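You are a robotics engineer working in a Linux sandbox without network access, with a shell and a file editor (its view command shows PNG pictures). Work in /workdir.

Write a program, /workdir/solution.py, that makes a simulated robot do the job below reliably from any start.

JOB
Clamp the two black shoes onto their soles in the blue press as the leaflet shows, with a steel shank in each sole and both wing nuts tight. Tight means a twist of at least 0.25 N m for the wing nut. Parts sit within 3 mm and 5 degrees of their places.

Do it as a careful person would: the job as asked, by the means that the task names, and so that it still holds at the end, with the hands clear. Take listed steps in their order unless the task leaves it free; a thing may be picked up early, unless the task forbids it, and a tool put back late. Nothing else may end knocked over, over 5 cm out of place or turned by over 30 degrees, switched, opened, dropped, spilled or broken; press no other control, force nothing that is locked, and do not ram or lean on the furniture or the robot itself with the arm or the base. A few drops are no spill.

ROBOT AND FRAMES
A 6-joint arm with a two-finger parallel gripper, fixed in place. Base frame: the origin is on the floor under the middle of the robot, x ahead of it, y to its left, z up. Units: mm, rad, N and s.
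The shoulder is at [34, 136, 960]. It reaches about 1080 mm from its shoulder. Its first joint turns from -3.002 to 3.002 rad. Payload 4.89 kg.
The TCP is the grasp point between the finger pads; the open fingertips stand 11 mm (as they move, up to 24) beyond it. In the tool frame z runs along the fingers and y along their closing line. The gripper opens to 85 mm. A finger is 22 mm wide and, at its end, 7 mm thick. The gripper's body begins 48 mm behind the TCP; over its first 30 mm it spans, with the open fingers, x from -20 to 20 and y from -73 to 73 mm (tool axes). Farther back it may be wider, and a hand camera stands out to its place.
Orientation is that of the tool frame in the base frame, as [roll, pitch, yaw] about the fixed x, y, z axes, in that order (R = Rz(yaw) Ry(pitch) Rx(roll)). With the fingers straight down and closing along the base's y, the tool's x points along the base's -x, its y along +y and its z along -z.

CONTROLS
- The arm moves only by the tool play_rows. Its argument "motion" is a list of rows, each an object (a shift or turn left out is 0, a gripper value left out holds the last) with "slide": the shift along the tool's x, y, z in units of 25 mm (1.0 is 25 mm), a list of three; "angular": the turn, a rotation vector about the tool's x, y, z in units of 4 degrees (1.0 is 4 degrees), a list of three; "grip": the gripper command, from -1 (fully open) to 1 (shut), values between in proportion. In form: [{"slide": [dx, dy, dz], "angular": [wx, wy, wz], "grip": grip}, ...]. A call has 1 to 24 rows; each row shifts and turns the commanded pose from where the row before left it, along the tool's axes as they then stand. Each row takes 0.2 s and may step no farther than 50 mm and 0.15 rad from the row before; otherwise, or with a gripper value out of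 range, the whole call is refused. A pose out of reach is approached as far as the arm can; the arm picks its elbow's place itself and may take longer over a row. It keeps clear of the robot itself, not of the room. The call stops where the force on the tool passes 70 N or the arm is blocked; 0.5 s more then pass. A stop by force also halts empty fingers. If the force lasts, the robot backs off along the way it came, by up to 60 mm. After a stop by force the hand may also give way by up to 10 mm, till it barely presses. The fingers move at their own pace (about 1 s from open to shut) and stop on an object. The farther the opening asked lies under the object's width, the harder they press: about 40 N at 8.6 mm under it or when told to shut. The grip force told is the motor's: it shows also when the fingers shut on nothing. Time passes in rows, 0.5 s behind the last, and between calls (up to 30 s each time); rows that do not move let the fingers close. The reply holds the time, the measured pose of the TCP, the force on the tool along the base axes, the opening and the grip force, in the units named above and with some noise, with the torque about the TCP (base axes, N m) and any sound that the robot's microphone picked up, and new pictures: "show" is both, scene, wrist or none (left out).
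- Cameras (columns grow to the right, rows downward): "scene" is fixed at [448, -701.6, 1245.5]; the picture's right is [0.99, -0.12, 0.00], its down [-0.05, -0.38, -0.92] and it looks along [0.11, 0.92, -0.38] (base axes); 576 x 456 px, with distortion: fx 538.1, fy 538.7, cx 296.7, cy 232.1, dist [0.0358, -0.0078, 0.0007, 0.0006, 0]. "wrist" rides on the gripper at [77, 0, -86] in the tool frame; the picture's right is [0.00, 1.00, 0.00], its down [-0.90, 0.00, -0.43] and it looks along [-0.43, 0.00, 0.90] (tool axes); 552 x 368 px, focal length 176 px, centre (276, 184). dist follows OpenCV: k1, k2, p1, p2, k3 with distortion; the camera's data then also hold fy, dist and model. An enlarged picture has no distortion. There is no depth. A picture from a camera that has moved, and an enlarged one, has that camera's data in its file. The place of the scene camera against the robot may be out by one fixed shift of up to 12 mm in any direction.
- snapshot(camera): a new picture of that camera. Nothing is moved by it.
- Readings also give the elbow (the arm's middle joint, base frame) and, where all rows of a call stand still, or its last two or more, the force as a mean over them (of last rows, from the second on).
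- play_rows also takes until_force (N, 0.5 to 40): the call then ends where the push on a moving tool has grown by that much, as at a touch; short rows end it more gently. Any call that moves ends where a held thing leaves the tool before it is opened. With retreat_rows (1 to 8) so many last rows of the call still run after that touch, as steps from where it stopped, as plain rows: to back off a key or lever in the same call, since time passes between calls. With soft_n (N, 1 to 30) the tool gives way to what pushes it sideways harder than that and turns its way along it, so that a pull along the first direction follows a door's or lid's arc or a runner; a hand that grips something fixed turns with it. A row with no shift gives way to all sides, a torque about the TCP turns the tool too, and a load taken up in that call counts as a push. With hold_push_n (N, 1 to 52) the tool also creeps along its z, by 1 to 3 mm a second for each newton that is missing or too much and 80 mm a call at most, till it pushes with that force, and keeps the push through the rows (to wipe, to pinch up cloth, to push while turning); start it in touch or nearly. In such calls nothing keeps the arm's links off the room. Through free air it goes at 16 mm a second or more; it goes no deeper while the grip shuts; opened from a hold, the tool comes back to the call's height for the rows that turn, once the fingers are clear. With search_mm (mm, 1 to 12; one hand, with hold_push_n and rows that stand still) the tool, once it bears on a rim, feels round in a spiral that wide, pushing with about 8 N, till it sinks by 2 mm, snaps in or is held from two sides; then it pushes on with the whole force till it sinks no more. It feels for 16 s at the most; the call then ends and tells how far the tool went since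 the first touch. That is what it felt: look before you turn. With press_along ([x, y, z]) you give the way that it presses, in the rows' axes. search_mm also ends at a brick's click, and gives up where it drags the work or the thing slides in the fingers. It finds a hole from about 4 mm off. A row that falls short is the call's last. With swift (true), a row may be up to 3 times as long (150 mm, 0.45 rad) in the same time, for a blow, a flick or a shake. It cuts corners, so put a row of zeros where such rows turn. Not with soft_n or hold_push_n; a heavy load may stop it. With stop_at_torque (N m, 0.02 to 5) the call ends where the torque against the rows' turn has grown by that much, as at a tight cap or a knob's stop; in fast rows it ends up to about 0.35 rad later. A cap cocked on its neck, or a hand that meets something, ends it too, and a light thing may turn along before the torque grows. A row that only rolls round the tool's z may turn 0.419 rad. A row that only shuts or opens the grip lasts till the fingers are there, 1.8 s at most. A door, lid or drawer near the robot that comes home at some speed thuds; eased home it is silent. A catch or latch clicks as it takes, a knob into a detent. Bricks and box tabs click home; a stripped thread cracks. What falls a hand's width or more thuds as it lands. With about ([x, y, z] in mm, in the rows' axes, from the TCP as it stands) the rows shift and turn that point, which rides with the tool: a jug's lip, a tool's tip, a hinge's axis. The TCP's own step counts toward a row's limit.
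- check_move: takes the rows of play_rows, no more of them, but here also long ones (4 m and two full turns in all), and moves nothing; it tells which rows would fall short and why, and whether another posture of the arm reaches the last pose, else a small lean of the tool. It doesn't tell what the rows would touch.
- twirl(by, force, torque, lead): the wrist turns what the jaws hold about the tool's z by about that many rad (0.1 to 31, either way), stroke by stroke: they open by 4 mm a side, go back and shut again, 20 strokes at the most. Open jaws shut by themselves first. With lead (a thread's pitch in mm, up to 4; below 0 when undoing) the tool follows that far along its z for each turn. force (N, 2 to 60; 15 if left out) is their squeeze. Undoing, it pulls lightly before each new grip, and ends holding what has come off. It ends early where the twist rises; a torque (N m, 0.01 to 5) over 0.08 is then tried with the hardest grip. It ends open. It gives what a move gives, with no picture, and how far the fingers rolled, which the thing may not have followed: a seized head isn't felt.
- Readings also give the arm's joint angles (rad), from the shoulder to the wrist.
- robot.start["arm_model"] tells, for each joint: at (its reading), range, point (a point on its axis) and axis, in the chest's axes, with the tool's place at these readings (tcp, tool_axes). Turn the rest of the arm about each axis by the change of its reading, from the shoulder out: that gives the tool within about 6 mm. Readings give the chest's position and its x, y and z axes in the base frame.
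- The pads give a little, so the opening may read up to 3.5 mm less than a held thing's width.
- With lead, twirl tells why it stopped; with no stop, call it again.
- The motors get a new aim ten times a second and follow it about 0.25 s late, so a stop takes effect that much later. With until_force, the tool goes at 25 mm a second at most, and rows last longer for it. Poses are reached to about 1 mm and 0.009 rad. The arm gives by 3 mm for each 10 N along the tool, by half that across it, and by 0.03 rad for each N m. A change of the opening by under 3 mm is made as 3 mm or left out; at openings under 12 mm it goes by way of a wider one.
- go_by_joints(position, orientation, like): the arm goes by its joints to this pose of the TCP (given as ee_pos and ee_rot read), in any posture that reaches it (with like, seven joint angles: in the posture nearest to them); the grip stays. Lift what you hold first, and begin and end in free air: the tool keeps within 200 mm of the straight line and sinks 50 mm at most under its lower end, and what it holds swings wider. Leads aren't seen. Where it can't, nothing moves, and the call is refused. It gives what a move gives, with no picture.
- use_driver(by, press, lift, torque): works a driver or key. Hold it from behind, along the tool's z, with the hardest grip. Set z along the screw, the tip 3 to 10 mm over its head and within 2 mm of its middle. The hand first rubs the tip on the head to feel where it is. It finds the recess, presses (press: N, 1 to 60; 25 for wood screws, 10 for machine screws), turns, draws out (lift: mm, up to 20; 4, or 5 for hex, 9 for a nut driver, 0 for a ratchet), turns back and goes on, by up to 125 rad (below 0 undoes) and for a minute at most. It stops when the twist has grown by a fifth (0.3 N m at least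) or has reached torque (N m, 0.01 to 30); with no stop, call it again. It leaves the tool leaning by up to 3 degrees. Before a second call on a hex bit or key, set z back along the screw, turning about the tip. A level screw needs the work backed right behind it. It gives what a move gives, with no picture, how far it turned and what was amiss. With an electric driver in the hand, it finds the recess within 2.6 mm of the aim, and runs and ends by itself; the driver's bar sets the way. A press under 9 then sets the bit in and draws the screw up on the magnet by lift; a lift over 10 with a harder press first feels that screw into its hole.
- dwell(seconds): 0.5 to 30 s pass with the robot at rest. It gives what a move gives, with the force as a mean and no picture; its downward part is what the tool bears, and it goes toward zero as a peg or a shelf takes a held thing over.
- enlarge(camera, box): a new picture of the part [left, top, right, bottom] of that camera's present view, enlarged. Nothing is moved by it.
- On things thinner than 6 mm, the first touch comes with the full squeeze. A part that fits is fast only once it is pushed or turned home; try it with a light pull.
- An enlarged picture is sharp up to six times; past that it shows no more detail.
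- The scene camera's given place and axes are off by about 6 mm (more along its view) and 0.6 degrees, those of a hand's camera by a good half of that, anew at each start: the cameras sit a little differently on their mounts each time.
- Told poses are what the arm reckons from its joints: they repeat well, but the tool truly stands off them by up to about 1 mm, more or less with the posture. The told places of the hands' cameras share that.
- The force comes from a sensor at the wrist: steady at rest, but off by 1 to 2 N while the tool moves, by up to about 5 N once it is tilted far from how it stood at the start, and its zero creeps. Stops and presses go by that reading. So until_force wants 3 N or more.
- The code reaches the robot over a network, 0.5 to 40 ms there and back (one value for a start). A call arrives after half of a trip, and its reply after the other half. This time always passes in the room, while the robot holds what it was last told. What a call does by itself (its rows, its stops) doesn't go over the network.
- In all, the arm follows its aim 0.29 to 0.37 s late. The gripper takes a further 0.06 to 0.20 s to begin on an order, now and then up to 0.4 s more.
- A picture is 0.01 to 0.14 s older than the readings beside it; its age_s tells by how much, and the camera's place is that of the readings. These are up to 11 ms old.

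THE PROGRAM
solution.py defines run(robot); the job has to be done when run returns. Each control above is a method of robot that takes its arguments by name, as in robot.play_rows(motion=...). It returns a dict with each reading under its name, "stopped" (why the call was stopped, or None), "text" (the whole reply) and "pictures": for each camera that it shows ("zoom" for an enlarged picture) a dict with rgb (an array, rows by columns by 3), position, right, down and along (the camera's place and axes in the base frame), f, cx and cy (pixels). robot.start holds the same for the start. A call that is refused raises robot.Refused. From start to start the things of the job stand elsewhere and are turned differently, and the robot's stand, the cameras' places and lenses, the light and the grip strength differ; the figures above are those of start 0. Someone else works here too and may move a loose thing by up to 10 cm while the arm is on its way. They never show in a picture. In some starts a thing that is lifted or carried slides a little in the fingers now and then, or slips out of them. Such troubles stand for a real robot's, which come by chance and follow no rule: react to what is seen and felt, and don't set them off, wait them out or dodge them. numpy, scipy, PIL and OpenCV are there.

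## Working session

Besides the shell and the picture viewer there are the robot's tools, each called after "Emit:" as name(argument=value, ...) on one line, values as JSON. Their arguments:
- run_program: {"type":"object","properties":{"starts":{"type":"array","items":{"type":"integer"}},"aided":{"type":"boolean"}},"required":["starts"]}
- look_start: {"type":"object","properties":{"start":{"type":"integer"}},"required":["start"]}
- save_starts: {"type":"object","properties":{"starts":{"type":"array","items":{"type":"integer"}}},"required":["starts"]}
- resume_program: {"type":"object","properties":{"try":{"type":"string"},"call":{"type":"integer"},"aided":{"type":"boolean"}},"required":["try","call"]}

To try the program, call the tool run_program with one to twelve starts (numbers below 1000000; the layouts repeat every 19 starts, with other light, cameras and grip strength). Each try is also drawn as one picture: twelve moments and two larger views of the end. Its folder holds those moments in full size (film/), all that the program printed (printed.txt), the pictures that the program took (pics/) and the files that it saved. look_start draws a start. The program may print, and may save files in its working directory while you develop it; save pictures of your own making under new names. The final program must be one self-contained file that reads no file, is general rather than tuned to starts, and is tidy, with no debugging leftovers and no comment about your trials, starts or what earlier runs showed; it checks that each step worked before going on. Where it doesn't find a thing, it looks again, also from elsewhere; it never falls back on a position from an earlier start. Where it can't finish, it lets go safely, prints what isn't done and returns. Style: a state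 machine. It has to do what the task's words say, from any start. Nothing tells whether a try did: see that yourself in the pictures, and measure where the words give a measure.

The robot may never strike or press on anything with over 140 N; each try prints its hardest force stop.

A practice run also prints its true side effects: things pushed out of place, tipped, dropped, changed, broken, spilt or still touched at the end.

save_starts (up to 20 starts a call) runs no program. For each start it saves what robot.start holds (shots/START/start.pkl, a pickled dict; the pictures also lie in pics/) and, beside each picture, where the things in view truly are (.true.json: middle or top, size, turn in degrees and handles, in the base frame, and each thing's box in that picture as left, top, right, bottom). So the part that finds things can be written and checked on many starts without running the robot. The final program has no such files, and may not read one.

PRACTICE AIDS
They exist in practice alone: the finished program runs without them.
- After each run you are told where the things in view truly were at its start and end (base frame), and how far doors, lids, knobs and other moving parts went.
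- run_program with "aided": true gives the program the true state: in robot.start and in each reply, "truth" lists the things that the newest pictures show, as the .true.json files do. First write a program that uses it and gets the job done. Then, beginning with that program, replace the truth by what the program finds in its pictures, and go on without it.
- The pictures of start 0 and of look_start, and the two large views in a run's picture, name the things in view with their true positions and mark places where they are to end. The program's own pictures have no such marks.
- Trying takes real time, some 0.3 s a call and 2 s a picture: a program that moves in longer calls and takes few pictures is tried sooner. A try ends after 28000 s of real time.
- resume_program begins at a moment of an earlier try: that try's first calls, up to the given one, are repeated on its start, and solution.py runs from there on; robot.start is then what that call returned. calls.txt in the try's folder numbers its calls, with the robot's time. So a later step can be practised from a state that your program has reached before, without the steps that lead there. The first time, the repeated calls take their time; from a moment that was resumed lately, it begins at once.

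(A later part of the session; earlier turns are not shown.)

```bash
cd /workdir && cat src/e_vision.py src/f_bench.py
```

```text
# ---------------------------------------------------------------- seeing

OPPONENT = np.array([[0.33, 0.33, 0.33], [0.7, -0.7, 0.0], [0.35, 0.35, -0.7]], np.float32)


def sample(image, pixels, smooth=cv2.INTER_LINEAR):
    """The image's values at an array of pixel positions; zero outside."""
    pixels = np.asarray(pixels, np.float32)
    grid = np.clip(pixels.reshape(-1, pixels.shape[-2], 2), -99, 9999)
    return cv2.remap(image, grid, None, smooth).reshape(pixels.shape[:-1] + image.shape[2:])


def edge_field(rgb, blur):
    """The squared colour gradient, as a vector at twice the gradient's angle."""
    colour = cv2.GaussianBlur(rgb @ OPPONENT.T, (0, 0), blur)
    gx = cv2.Scharr(colour, -1, 1, 0, scale=1 / 32)
    gy = cv2.Scharr(colour, -1, 0, 1, scale=1 / 32)
    return np.dstack([(gx * gx - gy * gy).sum(axis=2), (2 * gx * gy).sum(axis=2)])


def faint_level(rgb):
    """The squared gradient at which an edge counts half."""
    return (1.2 + 0.018 * cv2.GaussianBlur(rgb.mean(axis=2), (0, 0), 3)) ** 2


def tint_of(levels):
    return levels[..., :2] - levels[..., 1:]


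def doubled(normals):
    x, y = normals[..., 0], normals[..., 1]
    return np.stack([x * x - y * y, 2 * x * y], axis=-1)


def told_pose(picture):
    pose = shift(*picture["position"])
    axes = np.c_[picture["right"], picture["down"], picture["along"]]
    pose[:3, :3] = Rotation.from_matrix(axes).as_matrix()
    return pose


class View:
    """A picture with its camera's pose, and the things that may hide others in it."""

    def __init__(self, picture, pose, white=(0.0, 0.0), blockers=()):
        self.rgb = np.asarray(picture["rgb"], np.float32)
        self.size = np.array(self.rgb.shape[1::-1])
        self.focal = picture["f"]
        self.centre = np.array([picture["cx"], picture["cy"]]) - 0.5
        self.pose, self.white, self.blockers = pose, np.array(white), blockers
        self.levels = np.log(cv2.GaussianBlur(self.rgb, (0, 0), 0.8) + 6)
        self.likeness, self.plan, self.hits = map(functools.cache, (self.likeness, self.plan, self.hits))
        self.field = edge_field(self.rgb, 0.6)
        self.faint = faint_level(self.rgb)

    @property
    def eye(self):
        return self.pose[:3, 3]

    def likeness(self, tints, grown=1):
        """For each pixel, from 0 to 1, how well it fits one of the colours, with sheen and glare."""
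        best = np.full(self.faint.shape, 0.0 if tints else 1.0, np.float32)
        sheens = [0.72 * np.array(tint) for tint in tints if max(tint) > 0.5]
        for tint in [*tints, *sheens]:
            red, green = self.white + tint
            expected = np.minimum(self.levels[..., 2:] + np.float32([red + green, green, 0]), np.log(259))
            error = tint_of(self.levels - expected) / ([0.04, 0.06] + 0.1 * np.abs(tint))
            best = np.maximum(best, np.exp(-0.5 * np.sum(error ** 2, axis=2)), dtype=np.float32)
        return cv2.dilate(np.minimum(1.5 * best, 1), np.ones((grown, grown)))

    def plan(self, cell):
        """The part of the bench that lies well in view."""
        corners = self.on_level(rectangle(0, self.size[0], 0, self.size[1]), 0)[:, :2]
        low = np.max([corners.min(axis=0), self.eye[:2] - [360, 230], [BENCH_FRONT - 10, -680]], axis=0)
        high = np.min([corners.max(axis=0), self.eye[:2] + [360, 230], [BENCH_BACK, BENCH_SIDE]], axis=0)
        return Plan(self, low, np.maximum(high, low + 50), cell)

    def hits(self, kind):
        """Rough scores and poses for things of that kind."""
        plan, likeness = self.plan(kind.cell), self.likeness(kind.shape.tints)
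        return [(score * (0.4 + 0.6 * sample(likeness, self.project(apply(pose, kind.shape.skin))).mean()), pose)
                for posture in kind.postures for score, pose in plan.candidates(kind.shape, posture, kind.period)[:20]]

    def colour_match(self, shape, pose, others):
        """How well each point of the thing's skin that shows has its colours."""
        skin = apply(pose, shape.skin)
        return sample(self.likeness(shape.tints), self.project(skin))[self.shows(skin, others)]

    def pixels(self, local):
        return local[..., :2] / np.maximum(local[..., 2:], 1) * self.focal + self.centre

    def project(self, points):
        return self.pixels(apply(inv(self.pose), points))

    def on_level(self, pixels, z):
        rays = np.c_[(pixels - self.centre) / self.focal, np.ones(len(pixels))] @ self.pose[:3, :3].T
        return self.eye + rays * (z - self.eye[2]) / np.minimum(rays[:, 2:], -0.2)

    def shows(self, points, others=()):
        pixels = self.project(points)
        shown = np.all((pixels > 3) & (pixels < self.size - 4), axis=1)
        rays = unit(points - self.eye)
        for shape, pose in [*self.blockers, *others]:
            back, toward = inv(pose), apply(pose, shape.ball[0]) - self.eye
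            near = shown & (toward @ toward - (rays @ toward) ** 2 < shape.ball[1] ** 2)
            if near.any():
                shown[near] = ~shape.hides(apply(back, self.eye), apply(back, points[near]), -0.3)
        return shown

    def edges_of(self, shape, pose, others=()):
        edges, outline = shape.seen_from(apply(inv(pose), self.eye))
        shown = self.shows(apply(pose, edges[:, 0]), others)
        return edges[shown], outline[shown]

    def trace(self, edges, in_camera):
        """Where the edges lie in the picture, and their normals there."""
        pixels = self.pixels(apply(in_camera, edges[:, 0]))
        tangents = unit(self.pixels(apply(in_camera, edges[:, 0] + edges[:, 1])) - pixels)
        return pixels, tangents[:, ::-1] * [1, -1]

    def crossings(self, pixels, normals, reach, tints=()):
        """Offsets along the normals at which the picture has edges, their strengths, and
        from 0 to 1 how credible each is as an edge of a thing of these colours."""
        steps = np.arange(-np.ceil(reach) - 1, np.ceil(reach) + 1.1, 0.5)
        spots = pixels[:, None] + steps[:, None] * normals[:, None]
        power = np.maximum(np.einsum("nkj,nj->nk", sample(self.field, spots, cv2.INTER_CUBIC), doubled(normals)), 0)
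        before, here, after = power[:, :-2], power[:, 1:-1], power[:, 2:]
        offsets = steps[1:-1] + 0.25 * np.clip((after - before) / (2 * here - before - after + 1e-6), -1, 1)
        peaks = here * (here > before) * (here >= after) / np.maximum(sample(self.faint, pixels), 1)[:, None]
        credit = peaks / (1 + peaks) * (0.3 + 0.7 * sample(self.likeness(tints, 5), spots[:, 1:-1]))
        best = np.argsort(-peaks * credit, axis=1)[:, :4]
        return [np.take_along_axis(values, best, 1) for values in (offsets, np.sqrt(peaks), credit)]


def match_edges(sights, place, spread, reach, start=None, tints=()):
    """Finds the parameters at which model edges lie on the pictures' edges.

    sights is a list of (view, edges); place(parameters) gives the model's pose in each view's
    camera; spread is the expected size of each parameter, and reach how far (mm) to look.
    Returns the parameters and, for each view, how well each edge point is borne out."""
    spread = np.asarray(spread, float)
    free = np.flatnonzero(spread)
    values = np.zeros(len(spread)) if start is None else np.array(start, float)
    support = []
    for share in (1, 0.7, 0.5, 0.3, 0.15, 0, 0):
        poses = place(values)
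        varied = [place(values + 1e-3 * spread * (np.arange(len(spread)) == k)) for k in free]
        blocks = []
        for index, (view, edges) in enumerate(sights):
            pixels, normals = view.trace(edges, poses[index])
            scale = view.focal / max(np.linalg.norm(apply(poses[index], edges[:, 0].mean(axis=0))), 1)
            width = max(0.8, 0.25 * scale, min(0.5 * reach * scale * share, 20))
            slopes = [np.sum((view.pixels(apply(v[index], edges[:, 0])) - pixels) * normals, axis=1)
                      for v in varied]
            offsets, strengths, credit = view.crossings(pixels, normals, 2.5 * width, tints)
            blocks.append((1e3 * np.array(slopes).T / width, offsets / width, strengths, credit))
        slopes, offsets, strengths, credit = map(np.concatenate, zip(*blocks))
        appeal = credit * np.sqrt(strengths)
        step = np.zeros(len(free))
        for _ in range(4):
            weights = appeal * np.exp(-0.5 * (offsets - (slopes @ step)[:, None]) ** 2)
            weights /= weights.sum(axis=1, keepdims=True) + 0.3
            weights *= min(1.0, 40.0 * len(sights) / len(weights))
            normal = (slopes.T * weights.sum(axis=1)) @ slopes + 0.25 * np.eye(len(free))
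            pull = slopes.T @ (weights * offsets).sum(axis=1) - 0.25 * values[free] / spread[free]
            step = np.linalg.solve(normal, pull)
        values[free] += step * spread[free]
        near = np.exp(-0.25 * (offsets - (slopes @ step)[:, None]) ** 2)
        borne = (near * credit).max(axis=1)
        support = np.split(borne, np.cumsum([len(edges) for _, edges in sights])[:-1])
    return values, support


def spread_of(xy, z, tilt, yaw):
    return np.r_[xy, xy, z, np.radians([tilt, tilt, yaw])]


def align(shape, pose, views, spread, reach, others=(), frame=None, start=None):
    """Refines a pose in the views. Returns it with a score from 0 to 1.

    The spread holds along and about the axes of the frame: by default the bench's, at the thing."""
    frame = shift(*pose[:3, 3]) if frame is None else frame
    in_frame = inv(frame) @ pose
    delta, score = np.zeros(6) if start is None else start, 0.0

    def moved(values):
        return frame @ shift(*values[:3]) @ spin(values[3:]) @ in_frame

    for distance in (reach, min(reach, 1.0)):
        sights = [(view, *view.edges_of(shape, moved(delta), others)) for view in views]
        sights = [sight for sight in sights if len(sight[1]) >= 12]
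        if not sights:
            return pose, 0.0
        cameras = [inv(view.pose) for view, _, _ in sights]
        delta, support = match_edges([sight[:2] for sight in sights], lambda values: cameras @ moved(values),
                                     spread, distance, delta, shape.tints)
        weights = np.where(np.concatenate([outline for _, _, outline in sights]), 1.0, 0.5)
        score = np.concatenate(support) @ weights / (weights.sum() + 3)
    return moved(delta), score


class Plan:
    """A view redrawn as if taken straight down, for finding things anywhere in it.

    For each of a set of edge directions it holds how strong such an edge is near each cell."""

    DIRECTIONS, TILE = 12, 40

    def __init__(self, view, low, high, cell):
        self.view, self.cell, self.low = view, cell, np.array(low, float)
        xs, ys = (np.arange(a, b, cell / 2) for a, b in zip(low, high))
        points = np.dstack([*np.meshgrid(xs, ys), np.zeros((len(ys), len(xs)))])
        pixels = view.project(points)
        rgb = sample(cv2.GaussianBlur(view.rgb, (0, 0), 0.2 * cell * view.focal / view.eye[2]), pixels)
        inside = np.all((pixels > 1) & (pixels < view.size - 2), axis=2).astype(np.uint8)
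        field = edge_field(rgb, 0.6) * cv2.erode(inside, np.ones((5, 5)))[..., None]
        power = np.linalg.norm(field, axis=2) + 1e-6
        strength = power / (power + 2 * faint_level(rgb) + 0.5 * cv2.blur(power, (13, 13)))
        maps = []
        for angle in np.arange(self.DIRECTIONS) * 2 * np.pi / self.DIRECTIONS:
            agreement = np.maximum(field @ np.float32([np.cos(angle), np.sin(angle)]) / power, 0) ** 4
            near = cv2.GaussianBlur(cv2.dilate(strength * agreement, np.ones((3, 3))), (0, 0), 0.9)
            maps.append((255 * near[::2, ::2]).astype(np.uint8))
        self.border = int(260 / cell)
        maps = np.pad(maps, ((0, 0), *[(self.border, self.border + self.TILE)] * 2))
        self.windows = np.lib.stride_tricks.sliding_window_view(maps, (self.TILE, self.TILE), (1, 2))
        self.tiles = [(x, y) for y in range(0, len(ys) // 2, self.TILE) for x in range(0, len(xs) // 2, self.TILE)
                      if inside[2 * y:2 * (y + self.TILE), 2 * x:2 * (x + self.TILE)].mean() > 0.1]

    def candidates(self, shape, posture, period):
        """Scores and poses at which the shape, lying in that posture, may be."""
        edges = shape.edges @ posture[:3, :3].T
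        edges[:, 0] += posture[:3, 3]
        order = np.random.default_rng(0).permutation(len(edges))
        edges, creased = edges[order], shape.creased[order]
        radius = np.linalg.norm(edges[:, 0, :2], axis=1).max()
        yaws = np.arange(0, max(period, 1), np.degrees(1.8 * self.cell / radius))
        turns = Rotation.from_euler("z", yaws[:, None], degrees=True).as_matrix()
        eye = self.view.eye
        shrink = 1 - np.median(edges[creased, 0, 2]) / eye[2]
        found = []
        for tile in self.tiles:
            middle = self.low + (np.array(tile) + self.TILE // 2) * self.cell
            origin = np.r_[eye[:2] + (middle - eye[:2]) * shrink, 0]
            eyes = (eye - origin) @ turns
            facing = [eyes @ edges[:, k].T > np.sum(edges[:, k] * edges[:, 0], axis=1) for k in (2, 3)]
            shown = (facing[0] != facing[1]) | (facing[0] & creased)
            picked = np.argsort(~shown, axis=1, kind="stable")[:, :min(96, shown.sum(axis=1).min())]
            ends = [(edges[picked, 0] + k * edges[picked, 1]) @ turns.transpose(0, 2, 1) + origin - eye
                    for k in (0, 1)]
            start, end = (eye[:2] - rays[..., :2] * eye[2] / rays[..., 2:] for rays in ends)
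            angles = np.arctan2(*(end - start).transpose(2, 0, 1)) * -1
            direction = np.round(angles * self.DIRECTIONS / np.pi).astype(int) % self.DIRECTIONS
            cells = np.round((start - self.low) / self.cell).astype(int) + self.border - self.TILE // 2
            cells = np.clip(cells, 0, np.array(self.windows.shape[2:0:-1]) - 1)
            scores = self.windows[direction, cells[..., 1], cells[..., 0]].sum(axis=1, dtype=np.uint16)
            best = scores.max(axis=0)
            peaks = np.argwhere(best == cv2.dilate(best, np.ones((5, 5))))
            for y, x in peaks[np.argsort(best[tuple(peaks.T)])[-4:]]:
                place = origin[:2] + (np.array([x, y]) - self.TILE // 2) * self.cell * shrink
                found.append((best[y, x] / 255 / picked.shape[1],
                              flat(*place, 0, yaws[scores[:, y, x].argmax()]) @ posture))
        return sorted(found, key=lambda hit: -hit[0])


def find_press(view, low, high):
    """The press's pose on a bench top near the level 0, and its score."""
    hits = Plan(view, low, high, 4).candidates(PRESS, np.eye(4), 360)
    fits = [align(PRESS, pose, [view], spread_of(10, 10, 0.01, 4), 10) for _, pose in hits[:5]]
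    return max(fits, key=lambda fit: fit[1], default=(None, 0.0))


def calibrate(pictures, tools, mount, press):
    """Fits the camera's pose on the tool and the press's pose to pictures of the press and
    the open fingers, taken at these tool poses. Returns both and the worst picture's score."""
    count = len(pictures)
    views = [View(picture, tool @ mount) for picture, tool in zip(pictures, tools)]
    sights = [(view, view.edges_of(PRESS, press)[0]) for view in views]
    sights += [(view, finger_edges()) for view in views]
    spread = np.r_[spread_of(4, 4, 0.4, 0.4), spread_of(10, 10, 0, 2), [0.3] * 3 * count]

    def place(values):
        camera = nudged(mount, values[:6])
        slack = values[12:].reshape(count, 3)
        return [inv(shift(*off) @ tool @ camera) @ nudged(press, values[6:12])
                for off, tool in zip(slack, tools)] + [inv(camera)] * count

    values = None
    for used, reach in ((count, 16), (count, 4), (2 * count, 5), (2 * count, 1)):
        values, support = match_edges(sights[:used], place, spread, reach, values)
    return nudged(mount, values[:6]), nudged(press, values[6:12]), min(np.mean(s) for s in support)


# ---------------------------------------------------------------- what lies on the bench

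SEEN = 0.5


def best_fit(fits):
    return max(fits, key=lambda fit: fit[1], default=(None, 0.0))


class Kind:
    """A kind of loose thing and the postures in which it can lie.

    It looks the same after a turn by period about its z; cell is the size of its details, and
    wobble how many degrees it may lean out of a posture."""

    def __init__(self, name, shape, postures=(np.eye(4),), period=360, cell=4.0, wobble=1.0, side=0):
        self.name, self.shape, self.side = name, shape, side
        self.postures, self.period, self.cell, self.wobble = postures, period, cell, wobble

    def fit(self, pose, views, others, reach, wobble=0.3):
        """The pose refined in the nearest views, and a score for its edges and colours."""
        views = [view for view in views if view.shows(apply(pose, self.shape.skin)).mean() > 0.3]
        views = sorted(views, key=lambda view: np.linalg.norm(view.eye - pose[:3, 3]))[:3]
        yaw = np.degrees(reach / self.shape.ball[1]) if self.period else 0
        pose, score = align(self.shape, pose, views, spread_of(reach, reach, wobble, yaw), reach, others)
        matches = [view.colour_match(self.shape, pose, others) for view in views]
        in_sight = max(map(len, matches), default=0) / len(self.shape.skin)
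        if in_sight == 0:
            return pose, 0.0
        return pose, score * min(1.0, 0.4 + 1.2 * in_sight) * min(1.0, 0.55 + 0.5 * np.concatenate(matches).mean())

    def settle(self, pose, views, others):
        """Refines a pose that is nearly right; it stays level unless it is seen to lean."""
        leaning, leaning_score = self.fit(pose, views, others, 2, max(1.5, self.wobble / 2))
        up = max((leaning[:3, :3] @ posture[2, :3] for posture in self.postures), key=lambda axis: axis[2])
        if up[2] > np.cos(np.radians(1 + self.wobble)):
            level, score = self.fit(nudged(leaning, np.r_[0, 0, 0, np.cross(up, EZ)]), views, others, 1.5, 0)
            if score > leaning_score - 0.03:
                return level, score
        return leaning, leaning_score

    def polish(self, pose, views, others):
        """The best fit from several heights and leans around a pose."""
        starts = [shift(z=z) @ pose for z in (0, -5, 5)] + [pose @ turn(EZ, 180)] * (self.period == 360)
        pose, score = best_fit(self.fit(start, views, others, 4) for start in starts)
        leans = [0 * EX, *(sign * pose[:3, axis] for sign in (1, -1) for axis in range(3) if abs(pose[2, axis]) < 0.7)]
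        leaning, leaning_score = best_fit(
            self.fit(nudged(pose, np.r_[0, 0, 0, np.radians(1.3 * self.wobble) * lean]), views, others, 3, self.wobble)
            for lean in (leans if self.wobble > 3 else leans[:1]))
        return (leaning, leaning_score) if leaning_score > score + 0.012 else (pose, score)

    def search(self, views, others):
        """The likeliest pose anywhere in the views, and its score."""
        def taken(pose):
            skin = apply(pose, self.shape.skin)
            return any(np.mean(shape.distance(apply(inv(at), skin)) < (5 if shape is self.shape else -4)) > 0.4
                       for shape, at in others)

        tried = []
        for _, pose in sorted((hit for view in views for hit in view.hits(self)), key=lambda hit: -hit[0]):
            if len(tried) < 10 and not any(self.offset(pose, other) < 4 for other in tried) and not taken(pose):
                tried.append(pose)
        fits = [self.fit(pose, views, others, 6) for pose in tried]
        fits = sorted((fit for fit in fits if not taken(fit[0])), key=lambda fit: -fit[1])
        return best_fit(self.polish(pose, views, others) for pose, score in fits[:2] if score > 0.3)

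    def offset(self, a, b):
        return np.linalg.norm(apply(a, self.shape.skin) - apply(b, self.shape.skin), axis=1).mean()


BEAM = Kind("beam", beam_shape(), [shift(z=9)], 180)
SHOES = {side: Kind("shoe", shoe_shape(side), side=side) for side in (1, -1)}
SOLES = {side: Kind("sole", sole_shape(side), side=side) for side in (1, -1)}
BOARD, REST = Kind("board", board_shape()), Kind("rest", rest_shape(), cell=2.5)
SHANK = Kind("shank", shank_shape(), [shift(z=2), shift(z=18)], 180, 2.5)
WASHER = Kind("washer", washer_shape(), [shift(z=2), shift(z=18)], 0, 2.5)
NUT = Kind("wing nut", nut_shape(), [shift(z=2)], 180, 1.5, 6.0)
SADDLE = Kind("saddle", saddle_shape(),
              [shift(z=13) @ turn(EX, 90), shift(z=13) @ turn(EX, -90), shift(z=37),
               shift(z=18) @ turn(EY, -10.7), shift(z=31) @ turn(EX, 180)], 360, 2.5, 6.0)
ON_BENCH = [BEAM, *SHOES.values(), *SOLES.values(), BOARD, BOARD, SHANK, SHANK, WASHER, WASHER,
            NUT, NUT, SADDLE, SADDLE, REST, REST]
```

```bash
cd /workdir && cat src/g_plan.py src/h_worker.py
```

```text
# ---------------------------------------------------------------- planning

STAND_OFF = 70.0
# Places along a left sole or shoe with nearly parallel sides: x, the middle's y, and the sides' yaw.
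WAIST = ((-22, 3.4, 2.0), (-34, 2.8, 4.5), (-48, 1.4, 5.0), (-64, 0.1, 1.5), (-78, 0, 0))


class Grasp:
    """A tool pose in a thing's frame, at which the fingers end at the given tip."""

    def __init__(self, cost, width, spare, tip, yaw=0.0, pitch=0.0, posture=np.eye(4)):
        self.cost, self.width, self.opening = cost + abs(pitch) / 8, width, round(width + 2 * spare)
        corner = shift(z=11 * abs(np.sin(np.radians(pitch))))
        self.pose = inv(posture) @ corner @ hand(*tip, yaw, pitch) @ shift(z=-fingertip(width))


def grasps_for(thing):
    """The ways to take a thing, the best first."""
    name, side, ends, grasps = thing.kind.name, thing.kind.side, (0, 180), []
    if name == "sole":
        for (x, y, skew), yaw, pitch in itertools.product(WAIST, ends, (0, 12, 24)):
            grasps.append(Grasp(-x / 5, 58.5, 6, (x, side * y, 2.0), yaw + side * skew, pitch))
    elif name == "shoe":
        for (x, y, skew), yaw, pitch in itertools.product(WAIST[:3], ends, (0, 12, 24)):
            grasps.append(Grasp(-x / 2, 50, 8, (x, side * y, 15), yaw + side * skew, pitch))
    elif name == "shank":
        for x, yaw, z in itertools.product((-25, -29, -10), ends, (-1.5, 0.3)):
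            grasps.append(Grasp(abs(x + 25) / 10 + 30 * (z > 0), 12.6, 6, (x, 0, z), posture=turn(EZ, yaw)))
    elif name == "beam":
        for x, yaw, pitch in itertools.product((-18, -30), ends, (0, 15)):
            grasps.append(Grasp(-x / 10, 28, 6, (x, 0, -6), 0, pitch, turn(EZ, yaw)))
    elif name == "washer":
        for yaw, z in itertools.product(range(0, 360, 30), (-2.5, 0.3)):
            grasps.append(Grasp(30 * (z > 0), 27, 6, (0, 0, z), yaw))
    elif name == "wing nut":
        for yaw, pitch, z in itertools.product(ends, (0, 15, -15, 30, -30), (2, 6.5)):
            grasps.append(Grasp(z, 20.6, 5, (0, 0, z), yaw, pitch))
            grasps.append(Grasp(z + 8, 45, 5, (0, 0, z + 6), yaw + 90, pitch))
    elif name == "saddle":
        for x, yaw, pitch in itertools.product((20, 35, 0, -20, -45, 50), ends, (0, 15, -15, 30, -30, 40, -40)):
            grasps.append(Grasp(abs(x - 20) / 15, 23.8, 6, (x, 0, SADDLE_BAR_Z - 2), yaw, pitch))
            for roll in (90, -90):
                posture = turn(EX, roll)
                tip = apply(posture, [x, 0, 23.1]) - 8 * EZ
                grasps.append(Grasp(abs(x - 15) / 15, 15.8, 6, tip, yaw, pitch, posture))
        for roll, yaw in itertools.product((45, -45, 55, -55), (90, -90)):
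            posture = turn(EX, roll)
            grasps.append(Grasp(4 + abs(roll) / 20, 16.1, 5, apply(posture, [75.75, 0, -14]) - 5 * EZ, yaw, 0, posture))
    return sorted(grasps, key=lambda grasp: grasp.cost)


class Thing:
    """A loose thing, its pose when last seen, and the step of the job that has used it."""

    def __init__(self, kind):
        self.kind, self.shape = kind, kind.shape
        self.pose = self.step = None


class Planner:
    """Knows where things are, and finds grasps and ways that keep clear of them."""

    def __init__(self, arm):
        self.arm = arm
        self.things = [Thing(kind) for kind in ON_BENCH]

    def obstacles(self, *but):
        return [(PRESS, np.eye(4)), (ROOM, np.eye(4)),
                *((thing.shape, thing.pose) for thing in self.things if thing.pose is not None and thing not in but)]

    def hand_cost(self, tool, grasp, obstacles):
        """How awkward it is to bring the hand to this pose and work the fingers there."""
        lean = 180 - tilt_of(tool)
        shut, opened = fingers_shape(round(grasp.width)), fingers_shape(grasp.opening)
        if lean > 60 or apply(tool, shut.points)[:, 2].min() < 0 or apply(tool, PALM.points)[:, 2].min() < 8:
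            return np.inf
        reach = self.arm.reach(tool)
        if reach is None or self.arm.reach(tool @ shift(z=-STAND_OFF)) is None:
            return np.inf
        room = min(clearance([(shut, tool), (opened, tool)], obstacles, 3) + 3,
                   clearance(reach[1], obstacles, 18) / 3)
        for back in (4, 25, 50):
            if room > 1:
                room = clearance([(opened, tool @ shift(z=-back))], obstacles, room)
        return (6 - room) ** 2 + lean / 15 + abs(reach[0]) / 2 if room > 1 else np.inf

    def transfers(self, thing, pose, goals):
        """Costs, grasps and goals with which the thing can go from the pose to one of the goals."""
        obstacles, best = self.obstacles(thing), (np.inf, None, None)
        for grasp in grasps_for(thing):
            usable = [goal for goal in goals if tilt_of(goal @ grasp.pose) > 120]
            if grasp.cost >= best[0] or not usable:
                continue
            taking = grasp.cost + self.hand_cost(pose @ grasp.pose, grasp, obstacles)
            for goal in usable:
                if taking < best[0]:
                    cost = taking + self.hand_cost(goal @ grasp.pose, grasp, obstacles)
                    best = min(best, (cost, grasp, goal), key=lambda option: option[0])
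        return best

    def way(self, goal, cargo, obstacles):
        """Poses that lead low and clear to the goal with the cargo, as shapes in the tool frame."""
        def room(pose, enough):
            return clearance([(PALM, pose), *((shape, pose @ at) for shape, at in cargo)], obstacles, enough)

        start = self.arm.aim
        middle = nudged(start, difference(start, goal) / 2)
        x, y, z = np.clip(middle[:3, 3], [-60, -400, 120], [20, 400, 300])
        inward = [shift(*np.clip(end[:2, 3], [-60, -400], [20, 400]) - end[:2, 3]) @ end for end in (start, goal)]
        routes = [[goal], [*inward, goal], [inward[0], hand(x, y, z), inward[1], goal]]
        gaps = [(end, room(end, 13)) for end in (start, goal)]
        for margin, route in itertools.product((12, 3), routes):
            poses, lifts = [start, *subdivide(start, route, 12, 0.1)], []
            for pose in poses:
                needed = min(margin, *(gap - 1 + sum(apart(pose, end)) / 6 for end, gap in gaps))
                lifts.append(next((z for z in range(0, 300, 12) if room(shift(z=z) @ pose, needed) >= needed), np.inf))
            if max(lifts) < np.inf:
                stations = arched(poses, lifts)
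                if self.followable(stations, obstacles):
                    return corners_of(stations)
        raise Retry("no clear way")

    def followable(self, stations, obstacles):
        last = self.arm.angles[-1]
        for pose in stations[::-2][::-1]:
            reach = self.arm.reach(pose)
            if reach is None or abs(reach[0] - last) > 1.5 or clearance(reach[1][1:], obstacles, 1) < 1:
                return False
            last = reach[0]
        return True


def arched(poses, lifts):
    """A way from the first pose to the last that rises and sinks once, and lifts each pose enough."""
    heights = np.array([pose[2, 3] for pose in poses])
    needed = heights + np.max([lifts, lifts[1:] + [0], [0] + lifts[:-1]], axis=0)
    index = np.arange(len(poses))
    top = np.sort(ConvexHull(np.r_[np.c_[index, needed], [[0, -999], [index[-1], -999]]]).vertices)[:-2]
    arch = np.interp(index, top, needed[top])
    return poses[:1] + [shift(z=z) @ pose for z, pose in zip(arch - heights, poses)] + poses[-1:]


def corners_of(poses):
    steps = np.array([difference(a, b) for a, b in zip(poses, poses[1:])])
    bends = np.abs(np.diff(steps, axis=0)).max(axis=1) > 0.005
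    return [*itertools.compress(poses[1:], bends), poses[-1]]


# ---------------------------------------------------------------- handling

class Worker:
    """Looks at things, takes them and sets them down."""

    def __init__(self, robot):
        self.robot, self.arm = robot, Arm(robot)
        self.planner = Planner(self.arm)
        self.things = self.planner.things
        self.lens = robot.start["pictures"]["wrist"]
        self.mount = inv(self.arm.pose) @ told_pose(self.lens)
        self.white = (0.0, 0.0)
        self.held = self.in_hand = self.grasp = None

    # ---- looking

    def picture(self, box):
        self.arm.rest()
        return self.robot.enlarge(camera="wrist", box=[int(edge) for edge in box])["pictures"]["zoom"]

    def look(self, *items, margin=15.0, box=None):
        """A view that frames the items, each a shape and a pose."""
        if box is None:
            size = np.array(self.lens["rgb"].shape[1::-1])
            points = np.concatenate([apply(inv(self.arm.pose @ self.mount) @ pose, shape.points) for shape, pose in items])
            scale = self.lens["f"] / np.maximum(points[:, 2:], 20)
            low = np.clip(((points[:, :2] - margin) * scale).min(axis=0) + size / 2, 0, size)
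            high = np.clip(((points[:, :2] + margin) * scale).max(axis=0) + size / 2, 0, size)
            extent = size * max(0.25, *((high - low) / size))
            corner = np.clip((low + high - extent) / 2, 0, size - extent)
            box = [*corner, *(corner + extent)]
        picture = self.picture(box)
        return View(picture, self.arm.pose @ self.mount, self.white, [(self.fingers(), self.arm.pose)])

    def fingers(self):
        return fingers_shape(round(self.arm.opening))

    def find_bench(self):
        """Finds the press, makes it the origin, and calibrates the hand's camera on it."""
        arm = self.arm
        arm.move_frame(shift(z=BENCH_HEIGHT))
        views = [View(picture, inv(arm.frame) @ told_pose(picture)) for picture in self.robot.start["pictures"].values()]
        press, score = best_fit(find_press(view, (-300, -700), (1100, 1100)) for view in views)
        arm.move_frame(flat(*press[:2, 3], 0, yaw_of(press)))
        arm.move(shift(z=max(0, 320 - arm.aim[2, 3])) @ arm.aim, opening=FULL_OPENING)
        pictures, tools = [], []
        for pose in (hand(-10, 0, 300), hand(-10, 0, 300, -90), hand(-10, 0, 300, 90), hand(0, 0, 200)):
            arm.move(hand(-10, 0, 300), pose)
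            pictures.append(self.picture([110, 30, 442, 251]))
            tools.append(arm.pose)
        press, score = find_press(View(pictures[0], tools[0] @ self.mount), (-200, -200), (200, 200))
        self.mount, press, score = calibrate(pictures, tools, self.mount, press)
        view = View(pictures[0], inv(press) @ tools[0] @ self.mount)
        footprints = np.linspace([[-90, y, PAD_TOP] for y in (SOLE_Y, -SOLE_Y)], [[30, y, PAD_TOP] for y in (SOLE_Y, -SOLE_Y)], 20)
        self.white = np.median(tint_of(sample(view.levels, view.project(footprints))), axis=(0, 1))
        arm.move_frame(press)

    def survey(self):
        """Looks over the whole bench and finds all things."""
        views = []
        for y in (-450, -300, -150, 0, 150, 300, 450):
            self.travel(hand(45, y, 275), FULL_OPENING)
            views.append(self.look(box=[96, 0, 456, 240]))
        for thing in self.things:
            pose, score = thing.kind.search(views, self.planner.obstacles(thing))
            thing.pose = pose if score > SEEN else None

    def measure(self, thing, views, rough=False):
        others, pose = self.planner.obstacles(thing), thing.pose
        if rough:
            pose, _ = thing.kind.polish(pose, views, others)
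        pose, score = thing.kind.settle(pose, views, others)
        if score < SEEN:
            thing.pose = None
            raise Retry(f"the {thing.kind.name} is not where it was")
        thing.pose = pose
        return score

    def measure_held(self, view):
        tool, thing = self.arm.pose, self.held
        shape = thing.shape.narrowed(self.arm.opening / 61) if thing.kind.name == "sole" else thing.shape
        pads = tool @ shift(z=fingertip(self.arm.opening) - 6)
        spread = np.r_[1, 0.7, 1, np.radians([0.2, 1.5, 1])]
        pose, score = align(shape, tool @ self.in_hand, [view], spread, 2, self.planner.obstacles(thing), pads)
        self.in_hand = inv(tool) @ pose
        return score

    # ---- moving

    def travel(self, goal, opening=None):
        cargo = [(self.fingers(), np.eye(4))]
        if opening is not None:
            cargo.append((fingers_shape(round(opening)), np.eye(4)))
        if self.held:
            cargo.append((self.held.shape, self.in_hand))
        stations = self.planner.way(goal, cargo, self.planner.obstacles(self.held))
        self.move(*stations, opening=opening, step=25 if self.held else 45)

    def move(self, *poses, **options):
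        stopped = self.arm.move(*poses, **options)
        if stopped:
            raise Retry(f"the arm stopped: {stopped}")

    def hover(self, goal, points):
        """Comes down to the goal until the points, in the tool frame, truly stand over their places."""
        for allowed in np.linspace(0.2, 0.5, 8) * (1 + np.ptp(points, axis=0).max() / 400):
            self.move(nudged(goal, np.r_[1, 1, 4, [0.012] * 3]), goal, goal)
            if np.linalg.norm((apply(self.arm.pose, points) - apply(goal, points))[:, :2], axis=1).max() < allowed:
                break

    def take(self, thing, grasp):
        arm, views = self.arm, []
        self.travel(thing.pose @ grasp.pose @ shift(z=-STAND_OFF), FULL_OPENING)
        views.append(self.look((thing.shape, thing.pose)))
        self.measure(thing, views, rough=True)
        arm.grip(grasp.opening)
        self.move(thing.pose @ grasp.pose @ shift(z=-25), step=15)
        views.append(self.look((thing.shape, thing.pose)))
        self.measure(thing, views)
        self.move(thing.pose @ grasp.pose @ shift(z=-22), thing.pose @ grasp.pose, step=5, until_force=8)
        views.append(self.look((thing.shape, thing.pose)))
        self.measure(thing, views)
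        arm.grip(0)
        self.in_hand = inv(arm.pose) @ thing.pose
        self.in_hand = shift(y=-(self.in_hand @ grasp.pose @ shift(z=fingertip(grasp.width)))[1, 3]) @ self.in_hand
        self.held, self.grasp = thing, grasp
        if not -10 < arm.opening - grasp.width < 4:
            raise Retry(f"the fingers missed the {thing.kind.name}")
        self.move(shift(z=30) @ arm.aim, step=8)
        thing.pose = None
        self.measure_held(self.look((thing.shape, arm.pose @ self.in_hand)))

    def set_down(self, goal, entry, drop=0.0, points=None):
        arm, thing = self.arm, self.held
        self.travel(shift(z=entry + 8) @ goal @ inv(self.in_hand))
        self.measure_held(self.look((thing.shape, arm.pose @ self.in_hand)))
        self.hover(shift(z=entry + 2) @ goal @ inv(self.in_hand), apply(self.in_hand, thing.shape.bounds if points is None else points))
        self.measure_held(self.look((thing.shape, arm.pose @ self.in_hand)))
        arm.move(shift(z=(drop or -3) - entry - 2) @ arm.aim, step=2, until_force=4)
        self.measure_held(self.look((thing.shape, arm.pose @ self.in_hand)))

    def let_go(self):
        arm, thing = self.arm, self.held
        thing.pose = arm.pose @ self.in_hand
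        arm.grip(self.grasp.opening)
        self.held = None
        self.move(arm.aim @ shift(z=-25), step=8)
        self.move(arm.aim @ shift(z=25 - STAND_OFF), step=20)
```

```bash
cd /workdir && cat /tmp/e1.py; echo ------; cat /tmp/e.py; echo ------; cat tools/hook.py tools/mk.sh tools/sv.py tools/dev.py tools/lay.py
```

```text
SEEN=.3
def run(robot):
    w=Worker(robot);w.find_bench();w.survey();arm=w.arm
    def do(kind,side,goals,entry,drop=0,points=None,stay=False):
        th=max([t for t in w.things if t.kind is kind and not t.step],key=lambda t:side*t.pose[1,3])
        c,g,goal=w.planner.transfers(th,th.pose,[shift(z=drop)@g for g in goals]);L('plan',c,p6(goal));goal=shift(z=-drop)@goal
        w.take(th,g);w.set_down(goal,entry,drop,points);th.step=1
        if stay: return th
        w.let_go()
        w.arm.grip(85);th.pose=goal
        w.measure(th,[w.look((th.shape,th.pose))],rough=True);return th
    n=do(NUT,-1,[flat(-60,-200,0,a) for a in (0,90,180)],2);n.step=None
    so={s:do(SOLES[s],s,[shift(0,s*SOLE_Y,PAD_TOP)],11) for s in (1,-1)}
    for s in (1,-1): do(SHANK,s,[so[s].pose@shift(*RECESS*[1,s,1])@turn(EZ,a) for a in (0,180)],6,5)
    sh={s:do(SHOES[s],s,[so[s].pose@shift(0,0,6)],7) for s in (1,-1)}
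    for s in (1,-1):
        h=apply(sh[s].pose,LAST_HOLE*[1,s,1])
        try: do(SADDLE,s,[shift(*h)@shift(-SADDLE_PIN_X,0,-SADDLE_BAR_Z)],18,points=[[SADDLE_PIN_X,0,0]])
        except Exception: L(traceback.format_exc()[-200:])
    do(BEAM,1,[flat(STUD_X,0,COLLAR_TOP+9,a) for a in (90,-90)],STUD_TOP-COLLAR_TOP+1)
    for s in (1,-1): do(WASHER,s,[flat(STUD_X,s*STUD_Y,COLLAR_TOP+18,a) for a in range(0,360,30)],18,4)
------
SEEN=.3
def run(robot):
    w=Worker(robot);w.find_bench();w.survey();arm=w.arm
    def get(kind,side): return max([t for t in w.things if t.kind is kind and not t.step],key=lambda t:side*t.pose[1,3])
    def do(kind,side,goals,entry,drop=0,points=None,stay=False):
        th=get(kind,side)
        c,g,goal=w.planner.transfers(th,th.pose,[shift(z=drop)@g for g in goals]);L('plan',c,p6(goal));goal=shift(z=-drop)@goal
        w.take(th,g);w.set_down(goal,entry,drop,points);th.step=1
        if stay: return th
        w.let_go()
        w.arm.grip(85);th.pose=goal
        w.measure(th,[w.look((th.shape,th.pose))],rough=True);return th
    rest=get(REST,-1)
    goals=[rest.pose@turn(EZ,a)@shift(0,s*11.9,REST_TOP)@turn(EX,-45*s)@shift(0,-s*11.9,-SADDLE_BAR_Z) for a in (0,180) for s in (1,-1)]
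    try:
        th=do(SADDLE,-1,goals,3,stay=True)
        for o in (25,35,45,55,70): arm.grip(o)
        w.held=None;w.move(arm.aim@shift(z=-70),step=15);arm.grip(85)
        th.pose=rest.pose@shift(z=37)
        for p in (hand(0,0,150),hand(0,0,150,90),hand(0,0,150,-90),hand(0,0,150,180)):
            try: w.travel(rest.pose@p)
            except Retry: continue
            v=w.look((th.shape,th.pose),(rest.shape,rest.pose));w.measure(th,[v],True);w.measure(rest,[v])
    except Exception: L(traceback.format_exc()[-200:])
    do(BEAM,1,[flat(STUD_X,0,COLLAR_TOP+9,a) for a in (90,-90)],STUD_TOP-COLLAR_TOP+1)
    do(WASHER,1,[flat(STUD_X,STUD_Y,COLLAR_TOP+18,a) for a in range(0,360,30)],18,4)
    th=do(NUT,1,[flat(STUD_X,STUD_Y,STUD_TOP-3,a) for a in (120,300)],4,stay=True)
    def twist(deg,lead=0,**k):
        n=int(np.ceil(abs(deg)/23));P=[arm.aim@turn(EZ,deg*(i+1)/n)@shift(z=lead*deg/360*(i+1)/n) for i in range(n)]
        r=arm.play(rows_through(arm.aim,P),P[-1],**k);L('j6',arm.angles[-1]);return r
    twist(180,hold_push_n=5,stop_at_torque=.3)
    A=arm.aim
    arm.move(A@shift(z=-4),step=1,until_force=6)
    arm.move(A,step=1,until_force=4)
    for k in range(26):
        arm.grip(58)
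        if k%4==0:
            th.pose=arm.pose@w.in_hand;w.measure(th,[w.look((th.shape,th.pose))])
        twist(-180);arm.grip(0)
        if twist(180,1.5,stop_at_torque=.35): break
    arm.play([{}]*4,arm.aim,show='none')
    for k in range(6): twist(3);arm.play([{}]*3,arm.aim,show='none')
    arm.grip(58);th.pose=arm.pose@w.in_hand;w.measure(th,[w.look((th.shape,th.pose))],True)
    w.move(arm.aim@shift(z=-70))
------


# ---- development hooks
import pickle,time,os,traceback,sys
np.set_printoptions(precision=1,suppress=True,linewidth=200)
_f=open('log.txt','w');_t0=time.process_time();_V=[];_F=[];_W=[None];_depth=[0];_truth=[None];_calls=[0]
def L(*a): print(f'{_calls[0]:3d}',*a,file=_f,flush=True)
def p6(T): return None if T is None else ' '.join(f'{x:.1f}' for x in np.r_[T[:3,3],Rotation.from_matrix(T[:3,:3]).as_euler('xyz',degrees=True)])
def tp6(T): return p6(T@turn(EY,180))
_KEY={'sole':'gum','shoe':'black','saddle':'press saddle'}
def terr(shape,T):
    k=[k for k in ON_BENCH if k.shape is shape]
    if not _truth[0] or not k or T is None: return ''
    k=k[0];F=_W[0].arm.frame;c=apply(T,shape.bounds.mean(0))
    tr=[(c-apply(inv(F),t['centre']),wrap(yaw_of(F@T)-t['yaw'],k.period or 1e-3),t['tilt']) for t in _truth[0] if _KEY.get(k.name,k.name) in t['name'] and 'tilt' in t]
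    if not tr: return ''
    e=min(tr,key=lambda e:np.linalg.norm(e[0]));return f'| err {e[0]} {e[1]:.1f} tilt {e[2]}'
class Spy:
    def __init__(s,r): s.r=r;s.start=r.start;s.Refused=r.Refused
    def __getattr__(s,n):
        def call(**k):
            r=getattr(s.r,n)(**k);_calls[0]+=1
            if r.get('truth'): _truth[0]=r['truth']
            m=k.get('motion',[])
            if 'ee_pos' in r and _W[0] and (r['stopped'] or len(k)>1 or n!='play_rows' or (m and list(m[0])==['grip'])):
                a=_W[0].arm;old=a.reading;a.reading=r
                L('  ',n[:4],{x:y for x,y in k.items() if x!='motion'} or '',tp6(a.pose),'w',r['width'],'ff',r['finger_force'],'F',a.force,'M',np.round(a.torque,2).tolist(),(r['stopped'] or '').replace('the force on the tool changed by','dF')[:90],
                  *[l for l in r['text'].split('\n') if l.split(':')[0] not in s.start and not l.startswith(('mean force','stopped','joints allow'))])
                a.reading=old
            return r
        return call
def _wrap(c,n,after):
    f=getattr(c,n)
    def g(*a,**k):
        _depth[0]+=1
        try: r=f(*a,**k)
        finally: _depth[0]-=1
        if _depth[0]==0: after(n,r,*a,**k)
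        return r
    setattr(c,n,g)
def _fit(n,r,shape,name,views):
    ids=[getattr(v,'id',-1) for v in views]
    if r[0] is not None: _F.append((name,[k.shape for k in ON_BENCH].index(shape) if name!='press' else -1,r[0],ids))
    if n!='polish' or r[1]<.6: L(f'  #{len(_F)-1}',n,name,'v',ids[-1:],p6(r[0]),f's={r[1]:.2f}',terr(shape,r[0]))
for _n in ('fit','polish','settle'): _wrap(Kind,_n,lambda n,r,k,pose,views,*a,**kw:_fit(n,r,k.shape,k.name,views))
_wrap(Kind,'search',lambda n,r,k,views,*a,**kw:_fit(n,r,k.shape,k.name,views))
_look=Worker.look
def _l(w,*a,**k):
    v=_look(w,*a,**k);v.id=len(_V)
    _V.append(dict(png=cv2.imencode('.png',v.rgb.astype(np.uint8))[1],f=v.focal,c=v.centre+.5,pose=v.pose,white=v.white,tool=w.arm.pose,w=w.arm.opening,things=[t.pose for t in w.things],truth=_truth[0],frame=w.arm.frame,mount=w.mount,call=_calls[0],in_hand=w.in_hand));return v
Worker.look=_l
_mh=Worker.measure_held
def _m(w,view,*a,**k):
    th=w.held;_depth[0]+=1
    try: r=_mh(w,view,*a,**k)
    finally: _depth[0]-=1
    _fit('held '+p6(w.in_hand@w.grasp.pose)+' |',(w.arm.pose@w.in_hand,r or 0),th.shape,th.kind.name,[view]);return r
Worker.measure_held=_m
_tk=Worker.take
def _t(w,thing,grasp,*a,**k):
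    L('TAKE',thing.kind.name,p6(thing.pose),'tool',tp6(thing.pose@grasp.pose),'w',grasp.width,f'cpu {time.process_time()-_t0:.0f}');return _tk(w,thing,grasp,*a,**k)
Worker.take=_t
_wi=Worker.__init__
def _i(w,r): _wi(w,r);_W[0]=w
Worker.__init__=_i
_ri=Retry.__init__
def _r(s,*a): L('RETRY',*a);_ri(s,*a)
Retry.__init__=_r
_run=run
def run(robot):
    try: _run(Spy(robot))
    except Exception: L(traceback.format_exc());print(traceback.format_exc()[-100:])
    L(f'cpu {time.process_time()-_t0:.0f}')
    pickle.dump((_V,_F),open('views.pkl','wb'))
cd /workdir; cat src/*.py $1 tools/hook.py > solution.py; cd /tmp && python3 -c "exec(open('/workdir/solution.py').read())"
# sv.py RUN cols width items..   item: N (fit number), vN (plain view), N:V (fit N drawn in view V), aV (all things in view V)
exec(open('/workdir/tools/dev.py').read())
V,F=load(sys.argv[1]);cols=int(sys.argv[2]);w=int(sys.argv[3]);ims=[]
for a in sys.argv[4:]:
    if a[0]=='v': vi=int(a[1:]);it=[]
    elif a[0]=='a': vi=int(a[1:]);it=[(k.shape,T) for k,T in zip(ON_BENCH,V[vi]['things']) if T is not None]
    else:
        n,si,T,ids=F[int(a.split(':')[0])];vi=int(a.split(':')[1]) if ':' in a else ids[-1];it=[(ON_BENCH[si].shape if si>=0 else PRESS,T)]
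    im=overlay(mkview(V[vi]),it,w/552,crop=False);cv2.putText(im,a,(3,12),0,.45,(255,255,0));ims.append(im)
show(ims,cols)
import glob,pickle,json,sys,time
from PIL import Image
sys.path.insert(0,'/workdir/tools')
from mont import mont
for f in sorted(glob.glob('/workdir/src/*.py')): exec(compile(open(f).read(),f,'exec'))
np.set_printoptions(precision=2,suppress=True,linewidth=200)
def p6(T): return np.r_[T[:3,3],Rotation.from_matrix(T[:3,:3]).as_euler('xyz',degrees=True)]
def loadpics(d):
    out=[]
    for f in sorted(glob.glob(d+'/pics/*zoom.png')):
        p=json.load(open(f[:-3]+'json'));p['rgb']=np.array(Image.open(f).convert('RGB'));out.append(p)
    return out
def overlay(view,items,scale=1.5,crop=True,size=None,gamma=.75,others=()):
    P=[view.project(apply(T,view.edges_of(S,T,others)[0][:,0])) for S,T in items]
    P=np.concatenate(P) if P else np.zeros((0,2))
    lo,hi=np.zeros(2),view.size.astype(float)
    if crop and len(P): lo=np.maximum(P.min(0)-15,0);hi=np.minimum(P.max(0)+15,view.size)
    if size: scale=min(size[0]/(hi-lo)[0],size[1]/(hi-lo)[1])
    M=np.array([[scale,0,-lo[0]*scale],[0,scale,-lo[1]*scale]])
    im=cv2.warpAffine((255*(view.rgb/255)**gamma).astype(np.uint8),M,tuple(((hi-lo)*scale).astype(int)),flags=cv2.INTER_CUBIC)
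    for p in (P-lo)*scale: cv2.circle(im,tuple(np.round(p*4).astype(int)),3,(0,255,0),-1,cv2.LINE_AA,2)
    return im
def show(ims,cols=1,out='/workdir/v/a.png'): mont([Image.fromarray(i) for i in ims],out,cols)
def gridview(view,T,xr,yr,z,s,grid=10,axes=(0,1,2)):
    xs=np.arange(xr[0],xr[1],1/s);ys=np.arange(yr[1],yr[0],-1/s)
    X,Y=np.meshgrid(xs,ys);P=np.zeros(X.shape+(3,));P[...,axes[0]]=X;P[...,axes[1]]=Y;P[...,axes[2]]=z
    im=np.clip(sample(view.rgb,view.project(apply(T,P)),cv2.INTER_CUBIC),0,255)
    if not grid: return im
    im=(255*(im/255.)**.75).astype(np.uint8)
    for x in range(int(np.ceil(xr[0]/grid))*grid,xr[1],grid):
        for y in range(int(np.ceil(yr[0]/grid))*grid,yr[1],grid):
            c=(int(round((x-xr[0])*s)),int(round((yr[1]-y)*s)));cv2.circle(im,c,1 if x and y else 2,(0,255,255),-1)
        if x%(2*grid)==0: cv2.putText(im,str(x),(int((x-xr[0])*s)-8,10),0,.35,(255,0,0))
    for y in range(int(np.ceil(yr[0]/grid))*grid,yr[1],grid):
        cv2.putText(im,str(y),(0,int((yr[1]-y)*s)+3),0,.35,(255,0,0))
    return im
def fitshape(build,x0,sig,views,reach=(3,2,1,1),kin=0.3,others=()):
    """build(x)->list of polylines/edges array (N,4,3) of fixed N + Shape for visibility"""
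    x0=np.array(x0,float);n=len(x0);x=np.r_[x0,np.zeros(3*len(views))];x0=x.copy();sig=np.r_[np.broadcast_to(sig,n),[kin]*3*len(views)]
    for r in reach:
      for it in range(3):
        global along
        old=along;counts=[]
        def rec(a,b,s):
            p=old(a,b,s);counts.append(len(p));return p
        along=rec;S=build(x[:n]);var=[]
        for k in range(n):
            itc=iter(counts)
            def rep(a,b,s):
                c=next(itc);return a+(b-a)*((np.arange(c)+.5)/c)[:,None]
            along=rep;xx=x[:n].copy();xx[k]+=1e-3*sig[k];var.append(build(xx).points)
        along=old
        A=[];B=[];W=[]
        for i,v in enumerate(views):
            e,_=v.edges_of(S,np.eye(4),others)
            if len(e)<3: continue
            key={p.tobytes():j for j,p in enumerate(S.points)};idx=[key[p.tobytes()] for p in e[:,0]]
            px,nr=v.trace(e,inv(v.pose));sc=v.focal/np.linalg.norm(e[:,0].mean(0)-v.eye);w=max(.8,r*sc/2)
            o,s,cr=v.crossings(px,nr,2.5*w);ww=cr*np.sqrt(s)*np.exp(-.5*(o/w)**2);j=ww.argmax(1);o=o[np.arange(len(j)),j];ww=ww.max(1);ww=ww/(ww+.3)
            J=np.zeros((len(e),len(x)))
            for k in range(n): J[:,k]=1e3*((v.project(var[k][idx])-px)*nr).sum(1)
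            for k in range(3): J[:,n+3*i+k]=((v.project(e[:,0]+np.eye(3)[k]*kin)-px)*nr).sum(1)
            A.append(J);B.append(o);W.append(ww)
        A,B,W=map(np.concatenate,(A,B,W))
        st=np.linalg.solve((A.T*W)@A+np.eye(len(x))*2,A.T@(W*B)-2*(x-x0)/sig)*sig
        x+=st
        for i,v in enumerate(views): v.pose[:3,3]-=st[n+3*i:n+3*i+3]
    print('rms px',np.sqrt((W*B*B).sum()/W.sum()),'w',W.mean(),'kin',np.abs(x[n:]).max())
    return x[:n]
def getv(*names):
    V=pickle.load(open('/workdir/views.pkl','rb'));return [View(V[n][0],inv(V[n][1])@told_pose(V[n][0])@V[n][2]) for n in names]
def logs():
    out={}
    for f in glob.glob('/workdir/runs/00[89]_*/log.pkl')+glob.glob('/workdir/runs/010_*/log.pkl'): out[int(f.split('start')[1].split('/')[0])]=f
    return dict(sorted(out.items()))
def load(d):
    d=glob.glob(f'/workdir/runs/{d}*')[0] if not d.startswith('runs') else d
    return pickle.load(open(d+'/views.pkl','rb'))
def mkview(v): return View(dict(rgb=cv2.imdecode(v['png'],1),f=v['f'],cx=v['c'][0],cy=v['c'][1]),v['pose'].copy(),v['white'],[(fingers_shape(round(v['w'])),v['tool'])])
import json,pickle,sys,numpy as np
for s in map(int,sys.argv[1:]):
    d=pickle.load(open(f'shots/{s}/start.pkl','rb'))
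    T={}
    for c in ('scene','wrist'):
        for t in json.load(open(f'shots/{s}/pics/000_{c}.true.json'))['things']:
            T[(t['name'],tuple(t['centre']))]=t
    p=d['pictures']['scene'];w=d['pictures']['wrist']
    print('START',s,d['ee_pos'],d['ee_rot'],'cam',p['position'],p['along'],p['f'],p['rgb'].shape,w['f'],w['rgb'].shape)
    print('  '+'; '.join(f"{k[0].replace('gum cup ','').replace(' without sole','').replace('black ','').replace('press ','').replace('steel ','')} {[int(x) for x in k[1]]} y{int(t.get('yaw',999))}"+(f" t{t['tilt']}" if t.get('tilt') else '') for k,t in sorted(T.items())))
print(set((t['name'],tuple(t['size'])) for t in T.values()))
```

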